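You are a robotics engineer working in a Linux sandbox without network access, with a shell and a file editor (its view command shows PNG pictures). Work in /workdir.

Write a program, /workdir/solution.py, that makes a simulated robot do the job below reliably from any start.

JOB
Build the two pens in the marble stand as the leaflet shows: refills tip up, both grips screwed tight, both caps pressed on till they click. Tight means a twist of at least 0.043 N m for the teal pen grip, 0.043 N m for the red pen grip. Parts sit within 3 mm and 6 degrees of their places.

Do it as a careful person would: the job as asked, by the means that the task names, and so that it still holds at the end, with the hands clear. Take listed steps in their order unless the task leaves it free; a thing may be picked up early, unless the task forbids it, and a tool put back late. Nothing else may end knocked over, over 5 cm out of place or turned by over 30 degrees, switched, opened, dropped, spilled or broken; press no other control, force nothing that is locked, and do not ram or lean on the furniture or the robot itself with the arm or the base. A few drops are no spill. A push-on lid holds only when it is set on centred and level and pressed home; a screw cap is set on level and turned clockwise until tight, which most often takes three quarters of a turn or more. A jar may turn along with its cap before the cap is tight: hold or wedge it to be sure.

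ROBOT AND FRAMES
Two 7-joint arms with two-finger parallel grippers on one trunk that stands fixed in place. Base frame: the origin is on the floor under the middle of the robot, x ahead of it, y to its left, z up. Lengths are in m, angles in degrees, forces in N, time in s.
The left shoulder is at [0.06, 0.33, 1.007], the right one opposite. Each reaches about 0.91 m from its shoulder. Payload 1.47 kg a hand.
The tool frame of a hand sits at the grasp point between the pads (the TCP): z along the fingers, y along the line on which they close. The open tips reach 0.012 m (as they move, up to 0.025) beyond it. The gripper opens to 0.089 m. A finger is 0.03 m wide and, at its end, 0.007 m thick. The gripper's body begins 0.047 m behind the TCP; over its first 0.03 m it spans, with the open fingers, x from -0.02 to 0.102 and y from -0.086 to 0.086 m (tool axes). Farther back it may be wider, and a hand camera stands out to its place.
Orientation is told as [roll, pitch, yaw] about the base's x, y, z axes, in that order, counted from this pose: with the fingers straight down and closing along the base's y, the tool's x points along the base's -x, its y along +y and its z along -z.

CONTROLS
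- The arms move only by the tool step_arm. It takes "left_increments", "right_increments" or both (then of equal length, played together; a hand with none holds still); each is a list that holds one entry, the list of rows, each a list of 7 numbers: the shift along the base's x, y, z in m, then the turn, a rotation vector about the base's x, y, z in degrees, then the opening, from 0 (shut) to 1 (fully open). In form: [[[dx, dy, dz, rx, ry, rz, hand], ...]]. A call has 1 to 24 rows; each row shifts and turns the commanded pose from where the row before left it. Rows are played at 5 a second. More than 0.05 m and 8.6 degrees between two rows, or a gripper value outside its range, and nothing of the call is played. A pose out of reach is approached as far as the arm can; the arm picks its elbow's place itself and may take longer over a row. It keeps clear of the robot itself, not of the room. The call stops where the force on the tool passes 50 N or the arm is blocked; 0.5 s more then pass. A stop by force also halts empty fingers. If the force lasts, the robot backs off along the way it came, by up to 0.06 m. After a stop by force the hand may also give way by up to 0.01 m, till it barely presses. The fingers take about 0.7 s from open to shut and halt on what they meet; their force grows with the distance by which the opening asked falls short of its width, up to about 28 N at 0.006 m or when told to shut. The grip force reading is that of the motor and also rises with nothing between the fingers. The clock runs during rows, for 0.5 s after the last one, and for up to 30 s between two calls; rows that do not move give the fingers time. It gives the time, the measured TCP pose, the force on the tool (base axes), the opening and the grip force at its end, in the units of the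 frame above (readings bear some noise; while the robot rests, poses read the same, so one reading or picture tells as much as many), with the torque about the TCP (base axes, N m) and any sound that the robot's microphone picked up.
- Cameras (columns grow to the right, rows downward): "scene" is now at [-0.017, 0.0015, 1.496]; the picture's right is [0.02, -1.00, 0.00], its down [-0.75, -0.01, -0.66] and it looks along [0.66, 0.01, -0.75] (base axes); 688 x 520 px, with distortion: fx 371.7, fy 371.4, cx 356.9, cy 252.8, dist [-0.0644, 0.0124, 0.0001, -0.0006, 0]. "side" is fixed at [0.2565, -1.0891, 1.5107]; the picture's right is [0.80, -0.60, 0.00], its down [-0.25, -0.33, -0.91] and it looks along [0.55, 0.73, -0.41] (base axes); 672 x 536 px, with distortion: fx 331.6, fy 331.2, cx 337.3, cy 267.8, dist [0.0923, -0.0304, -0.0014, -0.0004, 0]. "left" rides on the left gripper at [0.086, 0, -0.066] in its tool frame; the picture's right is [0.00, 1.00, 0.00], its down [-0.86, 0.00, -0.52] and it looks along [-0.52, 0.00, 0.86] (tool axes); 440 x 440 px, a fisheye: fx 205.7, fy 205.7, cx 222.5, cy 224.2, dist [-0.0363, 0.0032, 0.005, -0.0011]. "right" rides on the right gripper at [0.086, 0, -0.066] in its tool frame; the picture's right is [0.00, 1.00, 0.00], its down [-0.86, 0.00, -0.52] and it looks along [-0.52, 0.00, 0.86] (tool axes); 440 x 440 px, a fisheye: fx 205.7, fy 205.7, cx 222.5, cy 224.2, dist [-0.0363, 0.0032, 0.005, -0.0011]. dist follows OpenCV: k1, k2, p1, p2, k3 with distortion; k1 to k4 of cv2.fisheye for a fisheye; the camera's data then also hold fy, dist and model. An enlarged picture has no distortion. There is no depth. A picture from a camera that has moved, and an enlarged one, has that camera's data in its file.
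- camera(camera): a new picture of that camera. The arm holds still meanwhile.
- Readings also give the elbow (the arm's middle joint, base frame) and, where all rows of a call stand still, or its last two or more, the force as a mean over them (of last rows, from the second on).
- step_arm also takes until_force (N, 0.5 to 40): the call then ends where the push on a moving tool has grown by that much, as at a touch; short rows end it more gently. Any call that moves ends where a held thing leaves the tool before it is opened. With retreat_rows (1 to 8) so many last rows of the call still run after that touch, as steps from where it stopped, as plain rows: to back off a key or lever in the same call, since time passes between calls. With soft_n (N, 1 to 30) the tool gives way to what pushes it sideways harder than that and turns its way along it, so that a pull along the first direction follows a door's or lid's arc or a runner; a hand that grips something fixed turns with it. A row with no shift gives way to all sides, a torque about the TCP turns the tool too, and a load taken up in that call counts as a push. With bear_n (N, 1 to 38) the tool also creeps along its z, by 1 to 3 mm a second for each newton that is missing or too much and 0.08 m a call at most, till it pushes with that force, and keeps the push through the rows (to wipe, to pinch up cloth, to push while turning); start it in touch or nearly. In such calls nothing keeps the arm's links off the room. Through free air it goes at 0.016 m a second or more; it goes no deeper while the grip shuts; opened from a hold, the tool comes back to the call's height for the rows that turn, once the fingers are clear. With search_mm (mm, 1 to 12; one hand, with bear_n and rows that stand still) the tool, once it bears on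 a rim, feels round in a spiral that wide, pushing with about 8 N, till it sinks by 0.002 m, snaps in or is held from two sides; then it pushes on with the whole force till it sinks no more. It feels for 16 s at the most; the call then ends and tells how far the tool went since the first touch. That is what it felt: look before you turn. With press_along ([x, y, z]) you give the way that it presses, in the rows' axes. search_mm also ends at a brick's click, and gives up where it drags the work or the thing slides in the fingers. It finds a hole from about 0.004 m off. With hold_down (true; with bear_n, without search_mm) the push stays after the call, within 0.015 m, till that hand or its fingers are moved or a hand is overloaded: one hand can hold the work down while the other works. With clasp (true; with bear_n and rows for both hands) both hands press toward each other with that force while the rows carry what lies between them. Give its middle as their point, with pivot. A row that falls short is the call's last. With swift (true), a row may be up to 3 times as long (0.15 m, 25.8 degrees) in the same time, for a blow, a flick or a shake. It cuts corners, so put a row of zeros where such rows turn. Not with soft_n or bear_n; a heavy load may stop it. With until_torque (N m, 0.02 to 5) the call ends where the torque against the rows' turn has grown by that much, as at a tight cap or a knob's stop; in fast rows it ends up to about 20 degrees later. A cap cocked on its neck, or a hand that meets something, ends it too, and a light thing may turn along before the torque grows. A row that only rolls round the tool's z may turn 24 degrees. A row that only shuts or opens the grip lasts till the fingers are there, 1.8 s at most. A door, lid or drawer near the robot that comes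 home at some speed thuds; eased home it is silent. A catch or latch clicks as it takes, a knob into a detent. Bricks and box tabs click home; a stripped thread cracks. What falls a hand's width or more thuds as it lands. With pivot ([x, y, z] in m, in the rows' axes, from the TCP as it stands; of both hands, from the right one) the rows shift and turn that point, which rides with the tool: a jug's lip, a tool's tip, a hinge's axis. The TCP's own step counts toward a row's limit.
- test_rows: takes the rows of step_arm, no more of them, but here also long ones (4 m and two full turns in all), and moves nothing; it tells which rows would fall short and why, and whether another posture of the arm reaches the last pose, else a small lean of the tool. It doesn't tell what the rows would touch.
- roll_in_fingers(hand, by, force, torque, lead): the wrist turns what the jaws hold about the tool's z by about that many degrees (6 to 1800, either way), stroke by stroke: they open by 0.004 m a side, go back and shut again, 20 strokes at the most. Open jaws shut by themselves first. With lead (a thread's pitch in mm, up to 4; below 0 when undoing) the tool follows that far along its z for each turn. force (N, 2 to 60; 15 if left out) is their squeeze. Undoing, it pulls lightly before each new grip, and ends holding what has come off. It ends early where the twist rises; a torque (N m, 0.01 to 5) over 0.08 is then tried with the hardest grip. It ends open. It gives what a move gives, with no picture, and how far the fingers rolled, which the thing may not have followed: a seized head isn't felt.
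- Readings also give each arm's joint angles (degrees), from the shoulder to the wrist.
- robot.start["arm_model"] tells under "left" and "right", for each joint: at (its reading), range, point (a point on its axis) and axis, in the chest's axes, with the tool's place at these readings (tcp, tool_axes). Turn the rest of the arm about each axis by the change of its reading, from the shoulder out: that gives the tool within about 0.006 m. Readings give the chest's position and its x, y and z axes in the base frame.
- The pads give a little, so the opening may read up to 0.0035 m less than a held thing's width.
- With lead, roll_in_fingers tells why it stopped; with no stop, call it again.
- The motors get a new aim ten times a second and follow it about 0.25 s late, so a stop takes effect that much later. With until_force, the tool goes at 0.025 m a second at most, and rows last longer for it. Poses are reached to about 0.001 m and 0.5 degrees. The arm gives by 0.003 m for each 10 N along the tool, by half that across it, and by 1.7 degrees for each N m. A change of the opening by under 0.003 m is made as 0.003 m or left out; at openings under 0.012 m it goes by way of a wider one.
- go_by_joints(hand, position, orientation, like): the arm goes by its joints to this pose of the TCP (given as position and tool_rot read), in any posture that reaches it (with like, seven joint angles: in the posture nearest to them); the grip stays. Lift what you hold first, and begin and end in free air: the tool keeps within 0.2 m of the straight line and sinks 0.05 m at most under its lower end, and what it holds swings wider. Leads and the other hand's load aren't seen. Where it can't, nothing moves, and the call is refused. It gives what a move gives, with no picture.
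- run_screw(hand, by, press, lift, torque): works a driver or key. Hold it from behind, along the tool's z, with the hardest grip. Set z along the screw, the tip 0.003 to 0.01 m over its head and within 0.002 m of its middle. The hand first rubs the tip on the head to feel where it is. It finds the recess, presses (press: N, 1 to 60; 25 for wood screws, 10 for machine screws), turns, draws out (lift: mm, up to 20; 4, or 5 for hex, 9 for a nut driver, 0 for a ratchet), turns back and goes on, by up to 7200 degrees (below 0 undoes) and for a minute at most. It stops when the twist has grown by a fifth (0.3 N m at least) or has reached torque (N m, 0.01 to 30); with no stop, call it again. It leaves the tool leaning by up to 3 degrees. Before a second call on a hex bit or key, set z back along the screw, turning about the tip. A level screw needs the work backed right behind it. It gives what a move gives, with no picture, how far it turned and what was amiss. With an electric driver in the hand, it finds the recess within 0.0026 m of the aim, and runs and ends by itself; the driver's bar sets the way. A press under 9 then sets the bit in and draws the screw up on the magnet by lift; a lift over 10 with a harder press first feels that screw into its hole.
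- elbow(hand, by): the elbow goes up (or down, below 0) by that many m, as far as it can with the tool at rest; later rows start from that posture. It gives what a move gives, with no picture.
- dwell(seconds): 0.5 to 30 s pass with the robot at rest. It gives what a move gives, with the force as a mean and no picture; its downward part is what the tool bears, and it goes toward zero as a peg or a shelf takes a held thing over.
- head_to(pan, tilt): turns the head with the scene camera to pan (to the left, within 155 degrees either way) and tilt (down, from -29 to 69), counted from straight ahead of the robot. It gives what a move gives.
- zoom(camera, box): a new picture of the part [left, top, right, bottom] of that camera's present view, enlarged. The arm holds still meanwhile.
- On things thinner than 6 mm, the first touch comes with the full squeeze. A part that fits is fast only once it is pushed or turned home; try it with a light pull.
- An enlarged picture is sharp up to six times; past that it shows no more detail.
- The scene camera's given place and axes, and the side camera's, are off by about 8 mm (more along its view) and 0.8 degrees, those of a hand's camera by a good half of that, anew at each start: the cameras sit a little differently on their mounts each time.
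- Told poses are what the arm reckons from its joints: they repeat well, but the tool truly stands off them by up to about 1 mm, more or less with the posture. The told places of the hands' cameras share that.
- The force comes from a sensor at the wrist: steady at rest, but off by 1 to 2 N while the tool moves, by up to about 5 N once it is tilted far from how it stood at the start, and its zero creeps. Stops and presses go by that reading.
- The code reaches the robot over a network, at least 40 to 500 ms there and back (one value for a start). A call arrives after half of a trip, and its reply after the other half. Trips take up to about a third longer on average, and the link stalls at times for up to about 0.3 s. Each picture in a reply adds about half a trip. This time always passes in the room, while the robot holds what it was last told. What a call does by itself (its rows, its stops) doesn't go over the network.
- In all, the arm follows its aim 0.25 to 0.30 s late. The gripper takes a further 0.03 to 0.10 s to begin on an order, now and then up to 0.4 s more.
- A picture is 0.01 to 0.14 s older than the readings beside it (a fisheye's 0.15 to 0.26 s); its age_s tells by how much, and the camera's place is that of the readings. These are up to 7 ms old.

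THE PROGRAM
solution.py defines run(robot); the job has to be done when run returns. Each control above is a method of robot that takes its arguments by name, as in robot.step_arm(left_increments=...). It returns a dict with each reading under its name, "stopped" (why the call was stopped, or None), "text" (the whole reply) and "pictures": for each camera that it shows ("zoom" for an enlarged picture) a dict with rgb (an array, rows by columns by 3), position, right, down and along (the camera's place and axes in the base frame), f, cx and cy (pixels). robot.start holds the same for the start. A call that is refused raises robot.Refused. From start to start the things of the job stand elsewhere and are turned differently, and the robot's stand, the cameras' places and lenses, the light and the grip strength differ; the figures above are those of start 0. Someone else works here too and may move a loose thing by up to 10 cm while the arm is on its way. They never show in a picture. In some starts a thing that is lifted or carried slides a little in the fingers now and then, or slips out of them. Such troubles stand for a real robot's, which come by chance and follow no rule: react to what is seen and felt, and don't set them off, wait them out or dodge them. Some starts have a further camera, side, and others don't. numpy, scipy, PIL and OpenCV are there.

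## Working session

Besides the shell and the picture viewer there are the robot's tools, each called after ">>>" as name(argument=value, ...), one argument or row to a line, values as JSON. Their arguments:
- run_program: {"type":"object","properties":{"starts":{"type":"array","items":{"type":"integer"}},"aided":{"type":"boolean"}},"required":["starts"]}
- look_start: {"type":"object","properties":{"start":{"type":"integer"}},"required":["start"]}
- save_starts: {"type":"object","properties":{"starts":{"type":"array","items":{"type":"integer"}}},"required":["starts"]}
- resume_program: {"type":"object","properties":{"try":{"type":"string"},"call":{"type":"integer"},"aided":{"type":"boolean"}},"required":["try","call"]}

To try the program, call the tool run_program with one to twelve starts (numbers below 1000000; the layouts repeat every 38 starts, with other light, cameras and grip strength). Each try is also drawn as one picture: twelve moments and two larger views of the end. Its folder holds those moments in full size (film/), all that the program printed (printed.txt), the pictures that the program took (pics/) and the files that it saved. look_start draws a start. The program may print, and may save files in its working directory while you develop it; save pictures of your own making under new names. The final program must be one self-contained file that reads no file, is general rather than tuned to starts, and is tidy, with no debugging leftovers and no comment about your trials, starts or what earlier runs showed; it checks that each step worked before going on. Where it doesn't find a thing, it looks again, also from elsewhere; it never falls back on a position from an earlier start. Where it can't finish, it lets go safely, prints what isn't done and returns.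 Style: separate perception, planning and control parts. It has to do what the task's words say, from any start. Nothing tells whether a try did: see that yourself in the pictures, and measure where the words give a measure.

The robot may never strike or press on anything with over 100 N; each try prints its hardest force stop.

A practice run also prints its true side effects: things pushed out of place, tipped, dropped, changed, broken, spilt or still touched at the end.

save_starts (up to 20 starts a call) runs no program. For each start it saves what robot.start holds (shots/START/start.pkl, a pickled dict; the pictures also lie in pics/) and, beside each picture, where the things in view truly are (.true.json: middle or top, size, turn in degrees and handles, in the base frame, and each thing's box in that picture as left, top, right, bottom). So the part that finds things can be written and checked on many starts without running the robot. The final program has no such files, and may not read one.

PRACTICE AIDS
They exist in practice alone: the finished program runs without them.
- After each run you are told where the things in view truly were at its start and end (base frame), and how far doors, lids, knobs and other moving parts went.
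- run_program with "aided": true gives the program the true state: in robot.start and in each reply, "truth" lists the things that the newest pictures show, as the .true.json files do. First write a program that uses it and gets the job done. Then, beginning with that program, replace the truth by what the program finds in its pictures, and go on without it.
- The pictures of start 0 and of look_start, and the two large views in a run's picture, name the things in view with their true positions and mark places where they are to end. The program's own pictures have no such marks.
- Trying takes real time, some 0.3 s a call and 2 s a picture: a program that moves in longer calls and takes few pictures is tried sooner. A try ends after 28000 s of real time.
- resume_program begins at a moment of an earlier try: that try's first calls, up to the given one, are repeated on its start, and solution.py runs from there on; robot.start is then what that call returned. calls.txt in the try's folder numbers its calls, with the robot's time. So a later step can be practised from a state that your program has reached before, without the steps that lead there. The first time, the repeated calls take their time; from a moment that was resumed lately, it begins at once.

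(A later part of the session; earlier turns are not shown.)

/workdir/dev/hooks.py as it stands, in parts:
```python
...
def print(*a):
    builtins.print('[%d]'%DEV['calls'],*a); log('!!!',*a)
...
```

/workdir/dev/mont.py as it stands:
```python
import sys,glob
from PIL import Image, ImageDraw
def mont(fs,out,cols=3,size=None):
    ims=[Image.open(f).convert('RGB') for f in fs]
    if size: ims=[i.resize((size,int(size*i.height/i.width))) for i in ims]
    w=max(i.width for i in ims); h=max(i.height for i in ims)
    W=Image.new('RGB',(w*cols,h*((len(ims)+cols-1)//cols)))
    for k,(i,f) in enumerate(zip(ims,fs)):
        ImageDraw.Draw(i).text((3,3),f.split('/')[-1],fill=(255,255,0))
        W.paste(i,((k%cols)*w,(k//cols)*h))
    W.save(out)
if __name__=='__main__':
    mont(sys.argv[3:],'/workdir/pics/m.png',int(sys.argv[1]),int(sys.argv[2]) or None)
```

View /workdir/runs/047_start386/film.png

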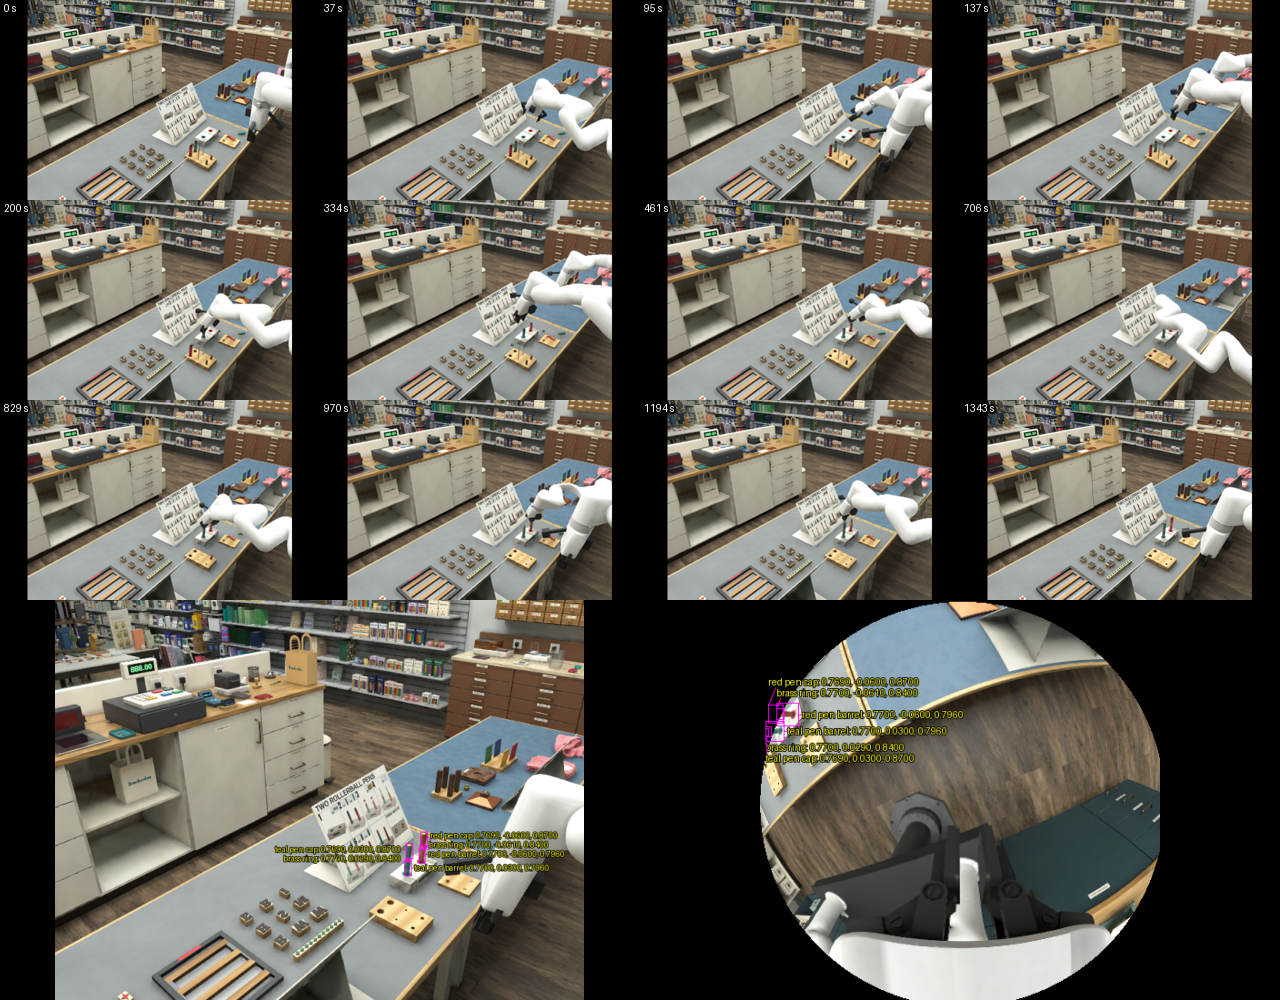

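>>> run_program(
  starts=[392,393,394,395,396,397,398,399,400,401,402,403],
)

```text
start 392: the program ran to its end; ended at 1137 s after 545 calls; force stops 0; side effects: none; picture: runs/048_start392/film.png
truly, at the start (base frame, m): teal pen barrel middle [0.552, 0.181, 0.794], turned -96.0 degrees; brass ring middle [0.594, -0.081, 0.744], turned -162.0 degrees; pen refill middle [0.503, 0.239, 0.809], turned -96.0 degrees; red pen barrel middle [0.558, 0.233, 0.794], turned -96.0 degrees; brass ring middle [0.416, 0.007, 0.744], turned -46.0 degrees; pen refill middle [0.497, 0.187, 0.809], turned -96.0 degrees; teal pen grip middle [0.448, 0.245, 0.78], turned -96.0 degrees; teal pen cap middle [0.532, 0.09, 0.748], turned -57.0 degrees; red pen grip middle [0.443, 0.193, 0.78], turned -96.0 degrees; red pen cap middle [0.534, -0.205, 0.76], turned 62.0 degrees; barrel rack middle [0.5, 0.213, 0.754], turned -96.0 degrees; marble pen stand middle [0.62, 0.035, 0.76], turned -90.0 degrees; peg board middle [0.577, -0.172, 0.752], turned -90.0 degrees; diamond border block middle [0.66, 0.46, 0.752], turned 89.0 degrees; leaflet middle [0.496, 0.73, 0.873], turned 90.0 degrees
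truly, at the end (base frame, m): teal pen barrel middle [0.62, 0.08, 0.796], turned -90.0 degrees; brass ring middle [0.62, -0.01, 0.84], turned -103.0 degrees; pen refill middle [0.62, 0.08, 0.816], turned -109.0 degrees; red pen barrel middle [0.62, -0.01, 0.796], turned -150.0 degrees; brass ring middle [0.621, 0.08, 0.84], turned -105.0 degrees; pen refill middle [0.62, -0.01, 0.816], turned -120.0 degrees; teal pen grip middle [0.62, 0.08, 0.856], turned -110.0 degrees; teal pen cap middle [0.619, 0.08, 0.87], turned -90.0 degrees; red pen grip middle [0.62, -0.01, 0.856], turned -119.0 degrees; red pen cap middle [0.619, -0.01, 0.87], turned -90.0 degrees; leaflet middle [0.496, 0.73, 0.873], turned 90.0 degrees
Trouble with getting the red pen's ring put in place: the ring is not where it was.

start 393: the program ran to its end; ended at 1027 s after 526 calls; force stops 0; side effects: none; picture: runs/048_start393/film.png
truly, at the start (base frame, m): teal pen barrel middle [0.641, 0.243, 0.794], turned -65.0 degrees; brass ring middle [0.793, -0.18, 0.744], turned 171.0 degrees; pen refill middle [0.57, 0.267, 0.809], turned -65.0 degrees; red pen barrel middle [0.619, 0.291, 0.794], turned -65.0 degrees; brass ring middle [0.603, -0.17, 0.744], turned 115.0 degrees; pen refill middle [0.592, 0.22, 0.809], turned -65.0 degrees; teal pen grip middle [0.52, 0.244, 0.78], turned -65.0 degrees; teal pen cap middle [0.46, -0.052, 0.76], turned 106.0 degrees; red pen grip middle [0.542, 0.197, 0.78], turned -65.0 degrees; red pen cap middle [0.541, 0.125, 0.748], turned -99.0 degrees; peg board middle [0.507, -0.085, 0.752], turned -90.0 degrees; barrel rack middle [0.581, 0.244, 0.754], turned -65.0 degrees
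truly, at the end (base frame, m): teal pen barrel middle [0.67, 0.08, 0.796], turned -90.0 degrees; brass ring middle [0.67, 0.08, 0.84], turned -169.0 degrees; pen refill middle [0.67, 0.08, 0.816], turned -74.0 degrees; red pen barrel middle [0.67, -0.01, 0.796], turned -90.0 degrees; brass ring middle [0.67, -0.01, 0.84], turned 135.0 degrees; pen refill middle [0.67, -0.01, 0.816], turned -84.0 degrees; teal pen grip middle [0.67, 0.08, 0.856], turned -79.0 degrees; teal pen cap middle [0.669, 0.08, 0.87], turned -91.0 degrees; red pen grip middle [0.67, -0.01, 0.856], turned -89.0 degrees; red pen cap middle [0.669, -0.01, 0.87], turned -89.0 degrees; leaflet middle [0.546, 0.73, 0.873], turned 90.0 degrees

start 394: the program ran to its end; ended at 1025 s after 537 calls; force stops 0; side effects: none; picture: runs/048_start394/film.png
truly, at the start (base frame, m): teal pen barrel middle [0.625, 0.097, 0.794], turned -123.0 degrees; brass ring middle [0.429, -0.019, 0.744], turned -110.0 degrees; pen refill middle [0.607, 0.17, 0.809], turned -123.0 degrees; red pen barrel middle [0.654, 0.14, 0.794], turned -123.0 degrees; brass ring middle [0.542, -0.326, 0.744], turned -130.0 degrees; pen refill middle [0.579, 0.127, 0.809], turned -123.0 degrees; teal pen grip middle [0.561, 0.2, 0.78], turned -123.0 degrees; teal pen cap middle [0.51, -0.163, 0.748], turned 46.0 degrees; red pen grip middle [0.533, 0.157, 0.78], turned -123.0 degrees; red pen cap middle [0.615, -0.267, 0.75], turned -34.0 degrees; barrel rack middle [0.593, 0.148, 0.754], turned -123.0 degrees; peg board middle [0.534, -0.253, 0.752], turned -88.0 degrees; marble pen stand middle [0.62, -0.065, 0.76], turned -90.0 degrees; diamond border block middle [0.66, 0.36, 0.752], turned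 89.0 degrees; letter w block middle [0.729, 0.284, 0.752], turned 86.0 degrees
truly, at the end (base frame, m): teal pen barrel middle [0.62, -0.02, 0.796], turned -150.0 degrees; brass ring middle [0.62, -0.02, 0.84], turned -141.0 degrees; pen refill middle [0.62, -0.11, 0.816], turned -141.0 degrees; red pen barrel middle [0.62, -0.11, 0.796], turned -150.0 degrees; brass ring middle [0.62, -0.11, 0.84], turned -20.0 degrees; pen refill middle [0.62, -0.02, 0.816], turned -132.0 degrees; teal pen grip middle [0.62, -0.02, 0.856], turned -141.0 degrees; teal pen cap middle [0.619, -0.02, 0.87], turned -90.0 degrees; red pen grip middle [0.62, -0.11, 0.856], turned -140.0 degrees; red pen cap middle [0.619, -0.11, 0.87], turned -88.0 degrees; leaflet middle [0.496, 0.63, 0.873], turned 90.0 degrees

start 395: the program ran to its end; ended at 1314 s after 617 calls; force stops 0; side effects: none; picture: runs/048_start395/film.png
truly, at the start (base frame, m): teal pen barrel middle [0.72, 0.23, 0.794], turned -72.0 degrees; brass ring middle [0.66, 0.096, 0.744], turned 163.0 degrees; pen refill middle [0.652, 0.263, 0.809], turned -72.0 degrees; red pen barrel middle [0.705, 0.28, 0.794], turned -72.0 degrees; brass ring middle [0.602, 0.064, 0.744], turned 153.0 degrees; pen refill middle [0.668, 0.214, 0.809], turned -72.0 degrees; teal pen grip middle [0.6, 0.247, 0.78], turned -72.0 degrees; teal pen cap middle [0.682, 0.047, 0.748], turned -109.0 degrees; red pen grip middle [0.615, 0.197, 0.78], turned -72.0 degrees; red pen cap middle [0.628, -0.112, 0.748], turned 56.0 degrees; peg board middle [0.72, -0.15, 0.752], turned -90.0 degrees; marble pen stand middle [0.77, 0.035, 0.76], turned -90.0 degrees; barrel rack middle [0.66, 0.238, 0.754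], turned -72.0 degrees
truly, at the end (base frame, m): teal pen barrel middle [0.77, 0.08, 0.796], turned -90.0 degrees; brass ring middle [0.77, -0.011, 0.84], turned 141.0 degrees; pen refill middle [0.77, -0.01, 0.816], turned 21.0 degrees; red pen barrel middle [0.77, -0.01, 0.796], turned 30.0 degrees; brass ring middle [0.77, 0.08, 0.84], turned 150.0 degrees; pen refill middle [0.77, 0.08, 0.816], turned -95.0 degrees; teal pen grip middle [0.77, 0.08, 0.856], turned -79.0 degrees; teal pen cap middle [0.769, 0.08, 0.87], turned -88.0 degrees; red pen grip middle [0.77, -0.01, 0.856], turned -83.0 degrees; red pen cap middle [0.769, -0.01, 0.87], turned -91.0 degrees
Trouble with getting the teal pen's cap put in place: the cap is not where it was.

start 396: the program ran to its end; ended at 1272 s after 586 calls; force stops 1, the hardest at 50 N; side effects: none; picture: runs/048_start396/film.png
truly, at the start (base frame, m): teal pen barrel middle [0.655, 0.2, 0.794], turned -120.0 degrees; brass ring middle [0.66, -0.144, 0.756], turned -117.0 degrees; pen refill middle [0.634, 0.272, 0.809], turned -120.0 degrees; red pen barrel middle [0.681, 0.245, 0.794], turned -120.0 degrees; brass ring middle [0.516, -0.088, 0.744], turned -68.0 degrees; pen refill middle [0.607, 0.228, 0.809], turned -120.0 degrees; teal pen grip middle [0.586, 0.3, 0.78], turned -120.0 degrees; teal pen cap middle [0.533, 0.143, 0.748], turned 86.0 degrees; red pen grip middle [0.56, 0.255, 0.78], turned -120.0 degrees; red pen cap middle [0.528, 0.07, 0.748], turned -54.0 degrees; marble pen stand middle [0.67, 0.035, 0.76], turned -90.0 degrees; peg board middle [0.65, -0.132, 0.752], turned -104.0 degrees; barrel rack middle [0.62, 0.25, 0.754], turned -120.0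 degrees; leaflet middle [0.862, 0.11, 0.873], turned -98.0 degrees
truly, at the end (base frame, m): teal pen barrel middle [0.67, 0.08, 0.796], turned -90.0 degrees; brass ring middle [0.671, -0.01, 0.84], turned 153.0 degrees; pen refill middle [0.671, -0.01, 0.816], turned -133.0 degrees; red pen barrel middle [0.67, -0.01, 0.796], turned -90.0 degrees; brass ring middle [0.67, 0.079, 0.84], turned -34.0 degrees; pen refill middle [0.67, 0.08, 0.816], turned -131.0 degrees; teal pen grip middle [0.67, 0.08, 0.856], turned -110.0 degrees; teal pen cap middle [0.669, 0.08, 0.87], turned -88.0 degrees; red pen grip middle [0.67, -0.01, 0.856], turned -154.0 degrees; red pen cap middle [0.669, -0.01, 0.87], turned -89.0 degrees; leaflet middle [0.546, 0.73, 0.873], turned 90.0 degrees
Trouble with getting the teal pen's cap put in place: the left hand did not arrive: stopped in row 13 (left hand): the held thing left the tool; the commanded pose is now the measured one.
Trouble with getting the teal pen's cap put in place: the part had to be drawn into the open first.

start 397: the program ran to its end; ended at 947 s after 517 calls; force stops 0; side effects: none; picture: runs/048_start397/film.png
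truly, at the start (base frame, m): teal pen barrel middle [0.684, 0.049, 0.794], turned -114.0 degrees; brass ring middle [0.59, -0.303, 0.744], turned 180.0 degrees; pen refill middle [0.654, 0.119, 0.809], turned -114.0 degrees; red pen barrel middle [0.704, 0.097, 0.794], turned -114.0 degrees; brass ring middle [0.687, -0.322, 0.756], turned -82.0 degrees; pen refill middle [0.633, 0.071, 0.809], turned -114.0 degrees; teal pen grip middle [0.604, 0.141, 0.78], turned -114.0 degrees; teal pen cap middle [0.493, -0.222, 0.748], turned -122.0 degrees; red pen grip middle [0.583, 0.093, 0.78], turned -114.0 degrees; red pen cap middle [0.486, -0.039, 0.748], turned -22.0 degrees; peg board middle [0.679, -0.277, 0.752], turned -92.0 degrees; marble pen stand middle [0.67, -0.115, 0.76], turned -90.0 degrees; leaflet middle [0.862, -0.139, 0.873], turned -89.0 degrees; barrel rack middle [0.644, 0.095, 0.754], turned -114.0 degrees; diamond border block middle [0.71, 0.31, 0.752], turned 89.0 degrees
truly, at the end (base frame, m): teal pen barrel middle [0.67, -0.07, 0.796], turned -150.0 degrees; brass ring middle [0.67, -0.07, 0.84], turned -139.0 degrees; pen refill middle [0.67, -0.16, 0.816], turned -127.0 degrees; red pen barrel middle [0.67, -0.16, 0.796], turned -150.0 degrees; brass ring middle [0.67, -0.16, 0.84], turned 38.0 degrees; pen refill middle [0.67, -0.07, 0.816], turned -119.0 degrees; teal pen grip middle [0.67, -0.07, 0.856], turned -130.0 degrees; teal pen cap middle [0.669, -0.07, 0.87], turned -88.0 degrees; red pen grip middle [0.67, -0.16, 0.856], turned -121.0 degrees; red pen cap middle [0.669, -0.16, 0.87], turned -90.0 degrees; leaflet middle [0.546, 0.58, 0.873], turned 90.0 degrees

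start 398: the program ran to its end; ended at 1130 s after 612 calls; force stops 0; side effects: none; picture: runs/048_start398/film.png
truly, at the start (base frame, m): teal pen barrel middle [0.681, 0.232, 0.794], turned -117.0 degrees; pen refill middle [0.657, 0.304, 0.809], turned -117.0 degrees; red pen barrel middle [0.705, 0.279, 0.794], turned -117.0 degrees; pen refill middle [0.633, 0.258, 0.809], turned -117.0 degrees; teal pen grip middle [0.608, 0.329, 0.78], turned -117.0 degrees; teal pen cap middle [0.663, 0.106, 0.748], turned -170.0 degrees; red pen grip middle [0.584, 0.283, 0.78], turned -117.0 degrees; red pen cap middle [0.698, -0.027, 0.748], turned 68.0 degrees; barrel rack middle [0.645, 0.281, 0.754], turned -117.0 degrees
truly, at the end (base frame, m): teal pen barrel middle [0.77, 0.13, 0.796], turned -90.0 degrees; brass ring middle [0.77, 0.04, 0.84], turned -48.0 degrees; pen refill middle [0.77, 0.13, 0.816], turned -121.0 degrees; red pen barrel middle [0.77, 0.04, 0.796], turned -90.0 degrees; brass ring middle [0.77, 0.129, 0.84], turned 132.0 degrees; pen refill middle [0.77, 0.041, 0.816], turned -157.0 degrees; teal pen grip middle [0.77, 0.13, 0.856], turned -120.0 degrees; teal pen cap middle [0.769, 0.13, 0.87], turned -90.0 degrees; red pen grip middle [0.77, 0.04, 0.856], turned -144.0 degrees; red pen cap middle [0.769, 0.04, 0.87], turned -91.0 degrees
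Trouble with getting the teal pen's cap put in place: the left hand did not arrive: stopped in row 6 (left hand): the held thing left the tool; the commanded pose is now the measured one.

start 399: the program ran to its end; ended at 1085 s after 546 calls; force stops 0; side effects: none; picture: runs/048_start399/film.png
truly, at the start (base frame, m): teal pen barrel middle [0.771, 0.245, 0.794], turned -85.0 degrees; brass ring middle [0.579, -0.033, 0.744], turned -95.0 degrees; pen refill middle [0.711, 0.292, 0.809], turned -85.0 degrees; red pen barrel middle [0.766, 0.297, 0.794], turned -85.0 degrees; brass ring middle [0.607, -0.076, 0.744], turned -154.0 degrees; pen refill middle [0.716, 0.24, 0.809], turned -85.0 degrees; teal pen grip middle [0.657, 0.287, 0.78], turned -85.0 degrees; teal pen cap middle [0.685, 0.098, 0.748], turned -173.0 degrees; red pen grip middle [0.661, 0.235, 0.78], turned -85.0 degrees; red pen cap middle [0.652, 0.042, 0.748], turned 94.0 degrees; peg board middle [0.72, -0.1, 0.752], turned -90.0 degrees; barrel rack middle [0.714, 0.266, 0.754], turned -85.0 degrees; marble pen stand middle [0.77, 0.085, 0.76], turned -90.0 degrees
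truly, at the end (base frame, m): teal pen barrel middle [0.77, 0.129, 0.796], turned -90.0 degrees; brass ring middle [0.77, 0.04, 0.84], turned -120.0 degrees; pen refill middle [0.77, 0.04, 0.816], turned -99.0 degrees; red pen barrel middle [0.77, 0.04, 0.796], turned -90.0 degrees; brass ring middle [0.77, 0.13, 0.84], turned -135.0 degrees; pen refill middle [0.77, 0.13, 0.816], turned -90.0 degrees; teal pen grip middle [0.77, 0.129, 0.856], turned -89.0 degrees; teal pen cap middle [0.769, 0.13, 0.87], turned -91.0 degrees; red pen grip middle [0.77, 0.04, 0.856], turned -59.0 degrees; red pen cap middle [0.769, 0.04, 0.87], turned -90.0 degrees

start 400: the program ran to its end; ended at 1240 s after 563 calls; force stops 0; side effects: none; picture: runs/048_start400/film.png
truly, at the start (base frame, m): teal pen barrel middle [0.749, 0.172, 0.794], turned -116.0 degrees; brass ring middle [0.692, -0.153, 0.756], turned 53.0 degrees; pen refill middle [0.722, 0.243, 0.809], turned -116.0 degrees; red pen barrel middle [0.772, 0.219, 0.794], turned -116.0 degrees; brass ring middle [0.6, 0.113, 0.744], turned 29.0 degrees; pen refill middle [0.699, 0.196, 0.809], turned -116.0 degrees; teal pen grip middle [0.673, 0.267, 0.78], turned -116.0 degrees; teal pen cap middle [0.63, -0.082, 0.748], turned -117.0 degrees; red pen grip middle [0.65, 0.22, 0.78], turned -116.0 degrees; red pen cap middle [0.646, 0.006, 0.748], turned -150.0 degrees; barrel rack middle [0.711, 0.22, 0.754], turned -116.0 degrees
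truly, at the end (base frame, m): teal pen barrel middle [0.77, 0.08, 0.796], turned -90.0 degrees; brass ring middle [0.77, 0.08, 0.84], turned 73.0 degrees; pen refill middle [0.77, -0.011, 0.816], turned -119.0 degrees; red pen barrel middle [0.77, -0.01, 0.796], turned -90.0 degrees; brass ring middle [0.77, -0.011, 0.84], turned 10.0 degrees; pen refill middle [0.77, 0.08, 0.816], turned -122.0 degrees; teal pen grip middle [0.77, 0.08, 0.856], turned -161.0 degrees; teal pen cap middle [0.769, 0.08, 0.87], turned -89.0 degrees; red pen grip middle [0.77, -0.01, 0.856], turned -140.0 degrees; red pen cap middle [0.769, -0.01, 0.87], turned -88.0 degrees

start 401: the program ran to its end; ended at 1113 s after 567 calls; force stops 0; side effects: none; picture: runs/048_start401/film.png
truly, at the start (base frame, m): teal pen barrel middle [0.681, 0.162, 0.794], turned -122.0 degrees; brass ring middle [0.625, 0.038, 0.744], turned 145.0 degrees; pen refill middle [0.662, 0.235, 0.809], turned -122.0 degrees; red pen barrel middle [0.709, 0.206, 0.794], turned -122.0 degrees; brass ring middle [0.527, -0.203, 0.744], turned 68.0 degrees; pen refill middle [0.634, 0.19, 0.809], turned -122.0 degrees; teal pen grip middle [0.615, 0.264, 0.78], turned -122.0 degrees; teal pen cap middle [0.566, -0.076, 0.76], turned 165.0 degrees; red pen grip middle [0.588, 0.219, 0.78], turned -122.0 degrees; red pen cap middle [0.541, 0.068, 0.748], turned -152.0 degrees; peg board middle [0.588, -0.099, 0.752], turned -67.0 degrees; marble pen stand middle [0.72, -0.015, 0.76], turned -90.0 degrees; barrel rack middle [0.648, 0.213, 0.754], turned -122.0 degrees
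truly, at the end (base frame, m): teal pen barrel middle [0.72, 0.03, 0.796], turned -90.0 degrees; brass ring middle [0.72, -0.06, 0.84], turned 139.0 degrees; pen refill middle [0.72, -0.06, 0.816], turned -131.0 degrees; red pen barrel middle [0.72, -0.06, 0.796], turned -150.0 degrees; brass ring middle [0.72, 0.03, 0.84], turned 83.0 degrees; pen refill middle [0.719, 0.03, 0.816], turned -131.0 degrees; teal pen grip middle [0.72, 0.03, 0.856], turned -150.0 degrees; teal pen cap middle [0.719, 0.03, 0.87], turned -88.0 degrees; red pen grip middle [0.72, -0.06, 0.856], turned -141.0 degrees; red pen cap middle [0.719, -0.06, 0.87], turned -88.0 degrees; leaflet middle [0.596, 0.68, 0.873], turned 90.0 degrees
Trouble with getting the red pen's ring put in place: the ring is not where it was.

start 402: the program ran to its end; ended at 934 s after 496 calls; force stops 0; side effects: none; picture: runs/048_start402/film.png
truly, at the start (base frame, m): teal pen barrel middle [0.665, 0.272, 0.794], turned -61.0 degrees; brass ring middle [0.487, 0.123, 0.744], turned -121.0 degrees; pen refill middle [0.592, 0.291, 0.809], turned -61.0 degrees; red pen barrel middle [0.64, 0.317, 0.794], turned -61.0 degrees; brass ring middle [0.716, -0.16, 0.744], turned 150.0 degrees; pen refill middle [0.617, 0.245, 0.809], turned -61.0 degrees; teal pen grip middle [0.544, 0.264, 0.78], turned -61.0 degrees; teal pen cap middle [0.535, 0.014, 0.748], turned 129.0 degrees; red pen grip middle [0.569, 0.219, 0.78], turned -61.0 degrees; red pen cap middle [0.505, 0.056, 0.748], turned 139.0 degrees; peg board middle [0.62, -0.1, 0.752], turned -90.0 degrees; marble pen stand middle [0.67, 0.085, 0.76], turned -90.0 degrees; barrel rack middle [0.604, 0.268, 0.754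], turned -61.0 degrees
truly, at the end (base frame, m): teal pen barrel middle [0.67, 0.13, 0.796], turned -90.0 degrees; brass ring middle [0.669, 0.04, 0.84], turned -140.0 degrees; pen refill middle [0.67, 0.04, 0.816], turned -74.0 degrees; red pen barrel middle [0.67, 0.04, 0.796], turned -90.0 degrees; brass ring middle [0.67, 0.13, 0.84], turned 151.0 degrees; pen refill middle [0.67, 0.13, 0.816], turned -72.0 degrees; teal pen grip middle [0.67, 0.13, 0.856], turned -79.0 degrees; teal pen cap middle [0.669, 0.13, 0.87], turned -88.0 degrees; red pen grip middle [0.67, 0.04, 0.856], turned -79.0 degrees; red pen cap middle [0.669, 0.04, 0.87], turned -88.0 degrees

start 403: the program ran to its end; ended at 1192 s after 600 calls; force stops 0; side effects: none; picture: runs/048_start403/film.png
truly, at the start (base frame, m): teal pen barrel middle [0.639, 0.148, 0.794], turned -86.0 degrees; brass ring middle [0.621, -0.067, 0.744], turned -22.0 degrees; pen refill middle [0.581, 0.197, 0.809], turned -86.0 degrees; red pen barrel middle [0.636, 0.2, 0.794], turned -86.0 degrees; brass ring middle [0.516, -0.154, 0.744], turned -38.0 degrees; pen refill middle [0.584, 0.145, 0.809], turned -86.0 degrees; teal pen grip middle [0.526, 0.193, 0.78], turned -86.0 degrees; teal pen cap middle [0.558, -0.017, 0.748], turned -2.0 degrees; red pen grip middle [0.53, 0.142, 0.78], turned -86.0 degrees; red pen cap middle [0.747, -0.198, 0.748], turned 5.0 degrees; barrel rack middle [0.583, 0.171, 0.754], turned -86.0 degrees; peg board middle [0.67, -0.2, 0.752], turned -90.0 degrees; marble pen stand middle [0.72, -0.015, 0.76], turned -90.0 degrees
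truly, at the end (base frame, m): teal pen barrel middle [0.72, 0.03, 0.796], turned -90.0 degrees; brass ring middle [0.719, 0.03, 0.84], turned -12.0 degrees; pen refill middle [0.72, 0.03, 0.816], turned -108.0 degrees; red pen barrel middle [0.72, -0.06, 0.796], turned -150.0 degrees; brass ring middle [0.72, -0.06, 0.84], turned -46.0 degrees; pen refill middle [0.719, -0.06, 0.816], turned -106.0 degrees; teal pen grip middle [0.72, 0.03, 0.856], turned -111.0 degrees; teal pen cap middle [0.719, 0.03, 0.87], turned -90.0 degrees; red pen grip middle [0.72, -0.06, 0.856], turned -89.0 degrees; red pen cap middle [0.719, -0.06, 0.87], turned -90.0 degrees; leaflet middle [0.596, 0.68, 0.873], turned 90.0 degrees
Trouble with getting the red pen's cap put in place: the cap is not where it was.
```

```bash
cd /workdir && cat src/*.py | cmp - solution.py && echo same
head -3 runs/048_start396/calls.txt; grep -v -E "step_arm$|zoom$" runs/048_start396/calls.txt | head; ls runs/048_start396/film; ls runs/048_start396/pics | wc -l; ls runs/048_start396/pics | grep png | tr '\n' ' ' | cut -c1-1500; awk '{print}' runs/048_start396/calls.txt | grep zoom | awk '{printf "%s:%d ",$1,$2}'
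```

```text
same
1 1.6 s step_arm
2 3.9 s step_arm
3 7.7 s go_by_joints
3 7.7 s go_by_joints
4 11.7 s go_by_joints
147 326.9 s elbow
205 450.3 s elbow
297 648.0 s elbow
586 1271.5 s elbow
00_0s.png
01_38s.png
02_77s.png
03_138s.png
04_214s.png
05_299s.png
06_420s.png
07_591s.png
08_776s.png
09_965s.png
10_1130s.png
11_1272s.png
236
000_left.png 000_right.png 000_scene.png 000_side.png 008_zoom.png 009_zoom.png 016_zoom.png 018_zoom.png 022_zoom.png 025_zoom.png 029_zoom.png 044_zoom.png 047_zoom.png 051_zoom.png 053_zoom.png 057_zoom.png 073_zoom.png 074_zoom.png 075_zoom.png 076_zoom.png 077_zoom.png 079_zoom.png 080_zoom.png 081_zoom.png 082_zoom.png 084_zoom.png 085_zoom.png 087_zoom.png 088_zoom.png 089_zoom.png 094_zoom.png 096_zoom.png 107_zoom.png 108_zoom.png 121_zoom.png 125_zoom.png 127_zoom.png 141_zoom.png 142_zoom.png 151_zoom.png 154_zoom.png 156_zoom.png 168_zoom.png 177_zoom.png 186_zoom.png 188_zoom.png 203_zoom.png 211_zoom.png 214_zoom.png 216_zoom.png 228_zoom.png 229_zoom.png 239_zoom.png 247_zoom.png 249_zoom.png 261_zoom.png 262_zoom.png 270_zoom.png 274_zoom.png 276_zoom.png 286_zoom.png 293_zoom.png 297_zoom.png 340_zoom.png 345_zoom.png 348_zoom.png 360_zoom.png 369_zoom.png 373_zoom.png 419_zoom.png 422_zoom.png 424_zoom.png 441_zoom.png 442_zoom.png 443_zoom.png 444_zoom.png 445_zoom.png 446_zoom.png 447_zoom.png 448_zoom.png 449_zoom.png 450_zoom.png 455_zoom.png 458_zoom.png 460_zoom.png 472_zoom.png 473_zoom.png 474_zoom.png 475_zoom.png 476_zoom.png 477_zoom.png 478_zoom.png 479_zoom.png 480_zoom.png 481_zoom.png 485_zoom.png 488_zoom.png 490_zoom.png 496_zoom.png 498_zoom.png 511_zoom.png 520_zoom.png 521_zoom.png 526_zoom.png 535_zoom.png 538_zoom.png 560_zoom.png 562_zoom.png 575_zoom.png 583_zoom.png 584_zoom.png 589_zoom.png 600_zoom.png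 603_zoom.png 610_zoom.png 613
6:13 7:14 12:24 14:28 17:33 19:37 22:43 33:72 35:77 38:82 40:86 43:92 55:119 56:119 57:120 58:120 59:125 60:126 61:127 62:128 63:137 64:138 65:150 66:150 67:151 68:152 72:161 74:164 83:183 84:184 95:221 98:226 100:229 112:256 113:256 121:274 124:279 126:281 136:303 144:317 152:339 154:342 168:371 175:384 178:389 180:391 191:416 192:416 201:439 208:456 210:458 221:483 222:484 229:504 233:511 235:513 244:535 251:550 254:558 295:641 300:657 302:659 314:685 322:702 326:716 370:802 373:806 375:809 391:842 392:842 393:843 394:843 395:847 396:847 397:848 398:849 399:853 400:854 404:871 407:875 409:878 420:918 421:918 422:919 423:919 424:923 425:923 426:925 427:925 428:933 429:933 433:948 436:952 438:955 443:969 445:972 458:1001 466:1019 467:1020 472:1036 481:1054 484:1059 505:1097 507:1100 519:1133 527:1152 528:1153 533:1170 543:1193 546:1198 553:1212 556:1216 565:1231 568:1235 
```

View /workdir/runs/048_start396/film.png

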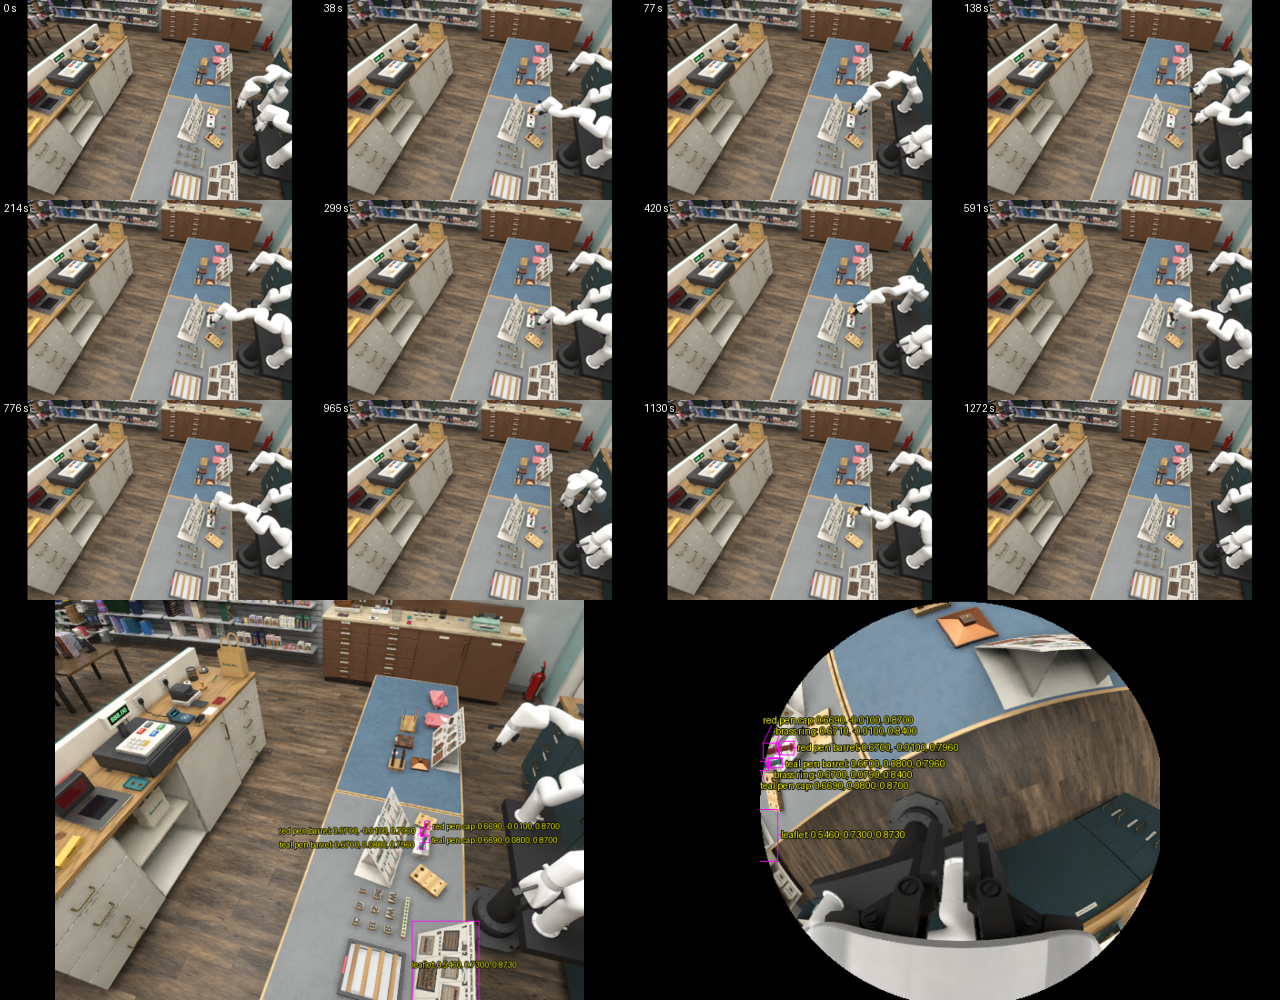

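```bash
cd /workdir && python3 - <<'EOF'
for run in ('046_start375','048_start396'):
    L=[l.split() for l in open(f'runs/{run}/calls.txt')]
    d=sorted((round(float(b[1])-float(a[1]),1),int(b[0])) for a,b in zip(L,L[1:]) if b[3]=='step_arm')
    print(run,d[:10])
EOF
cat runs/048_start396/printed.txt; python3 dev/mont.py 4 330 runs/048_start396/pics/{422,424,446,450,455,458,460,477,481,485,488,490}_zoom.png
```

```text
046_start375 [(0.7, 190), (0.8, 283), (0.8, 288), (0.8, 362), (0.8, 430), (0.9, 255), (0.9, 269), (0.9, 276), (0.9, 294), (0.9, 307)]
048_start396 [(1.0, 30), (1.0, 263), (1.0, 268), (1.0, 351), (1.0, 356), (1.0, 363), (1.0, 469), (1.0, 562), (1.1, 258), (1.1, 273)]
Trouble with getting the teal pen's cap put in place: the left hand did not arrive: stopped in row 13 (left hand): the held thing left the tool; the commanded pose is now the measured one.
Trouble with getting the teal pen's cap put in place: the part had to be drawn into the open first.
```

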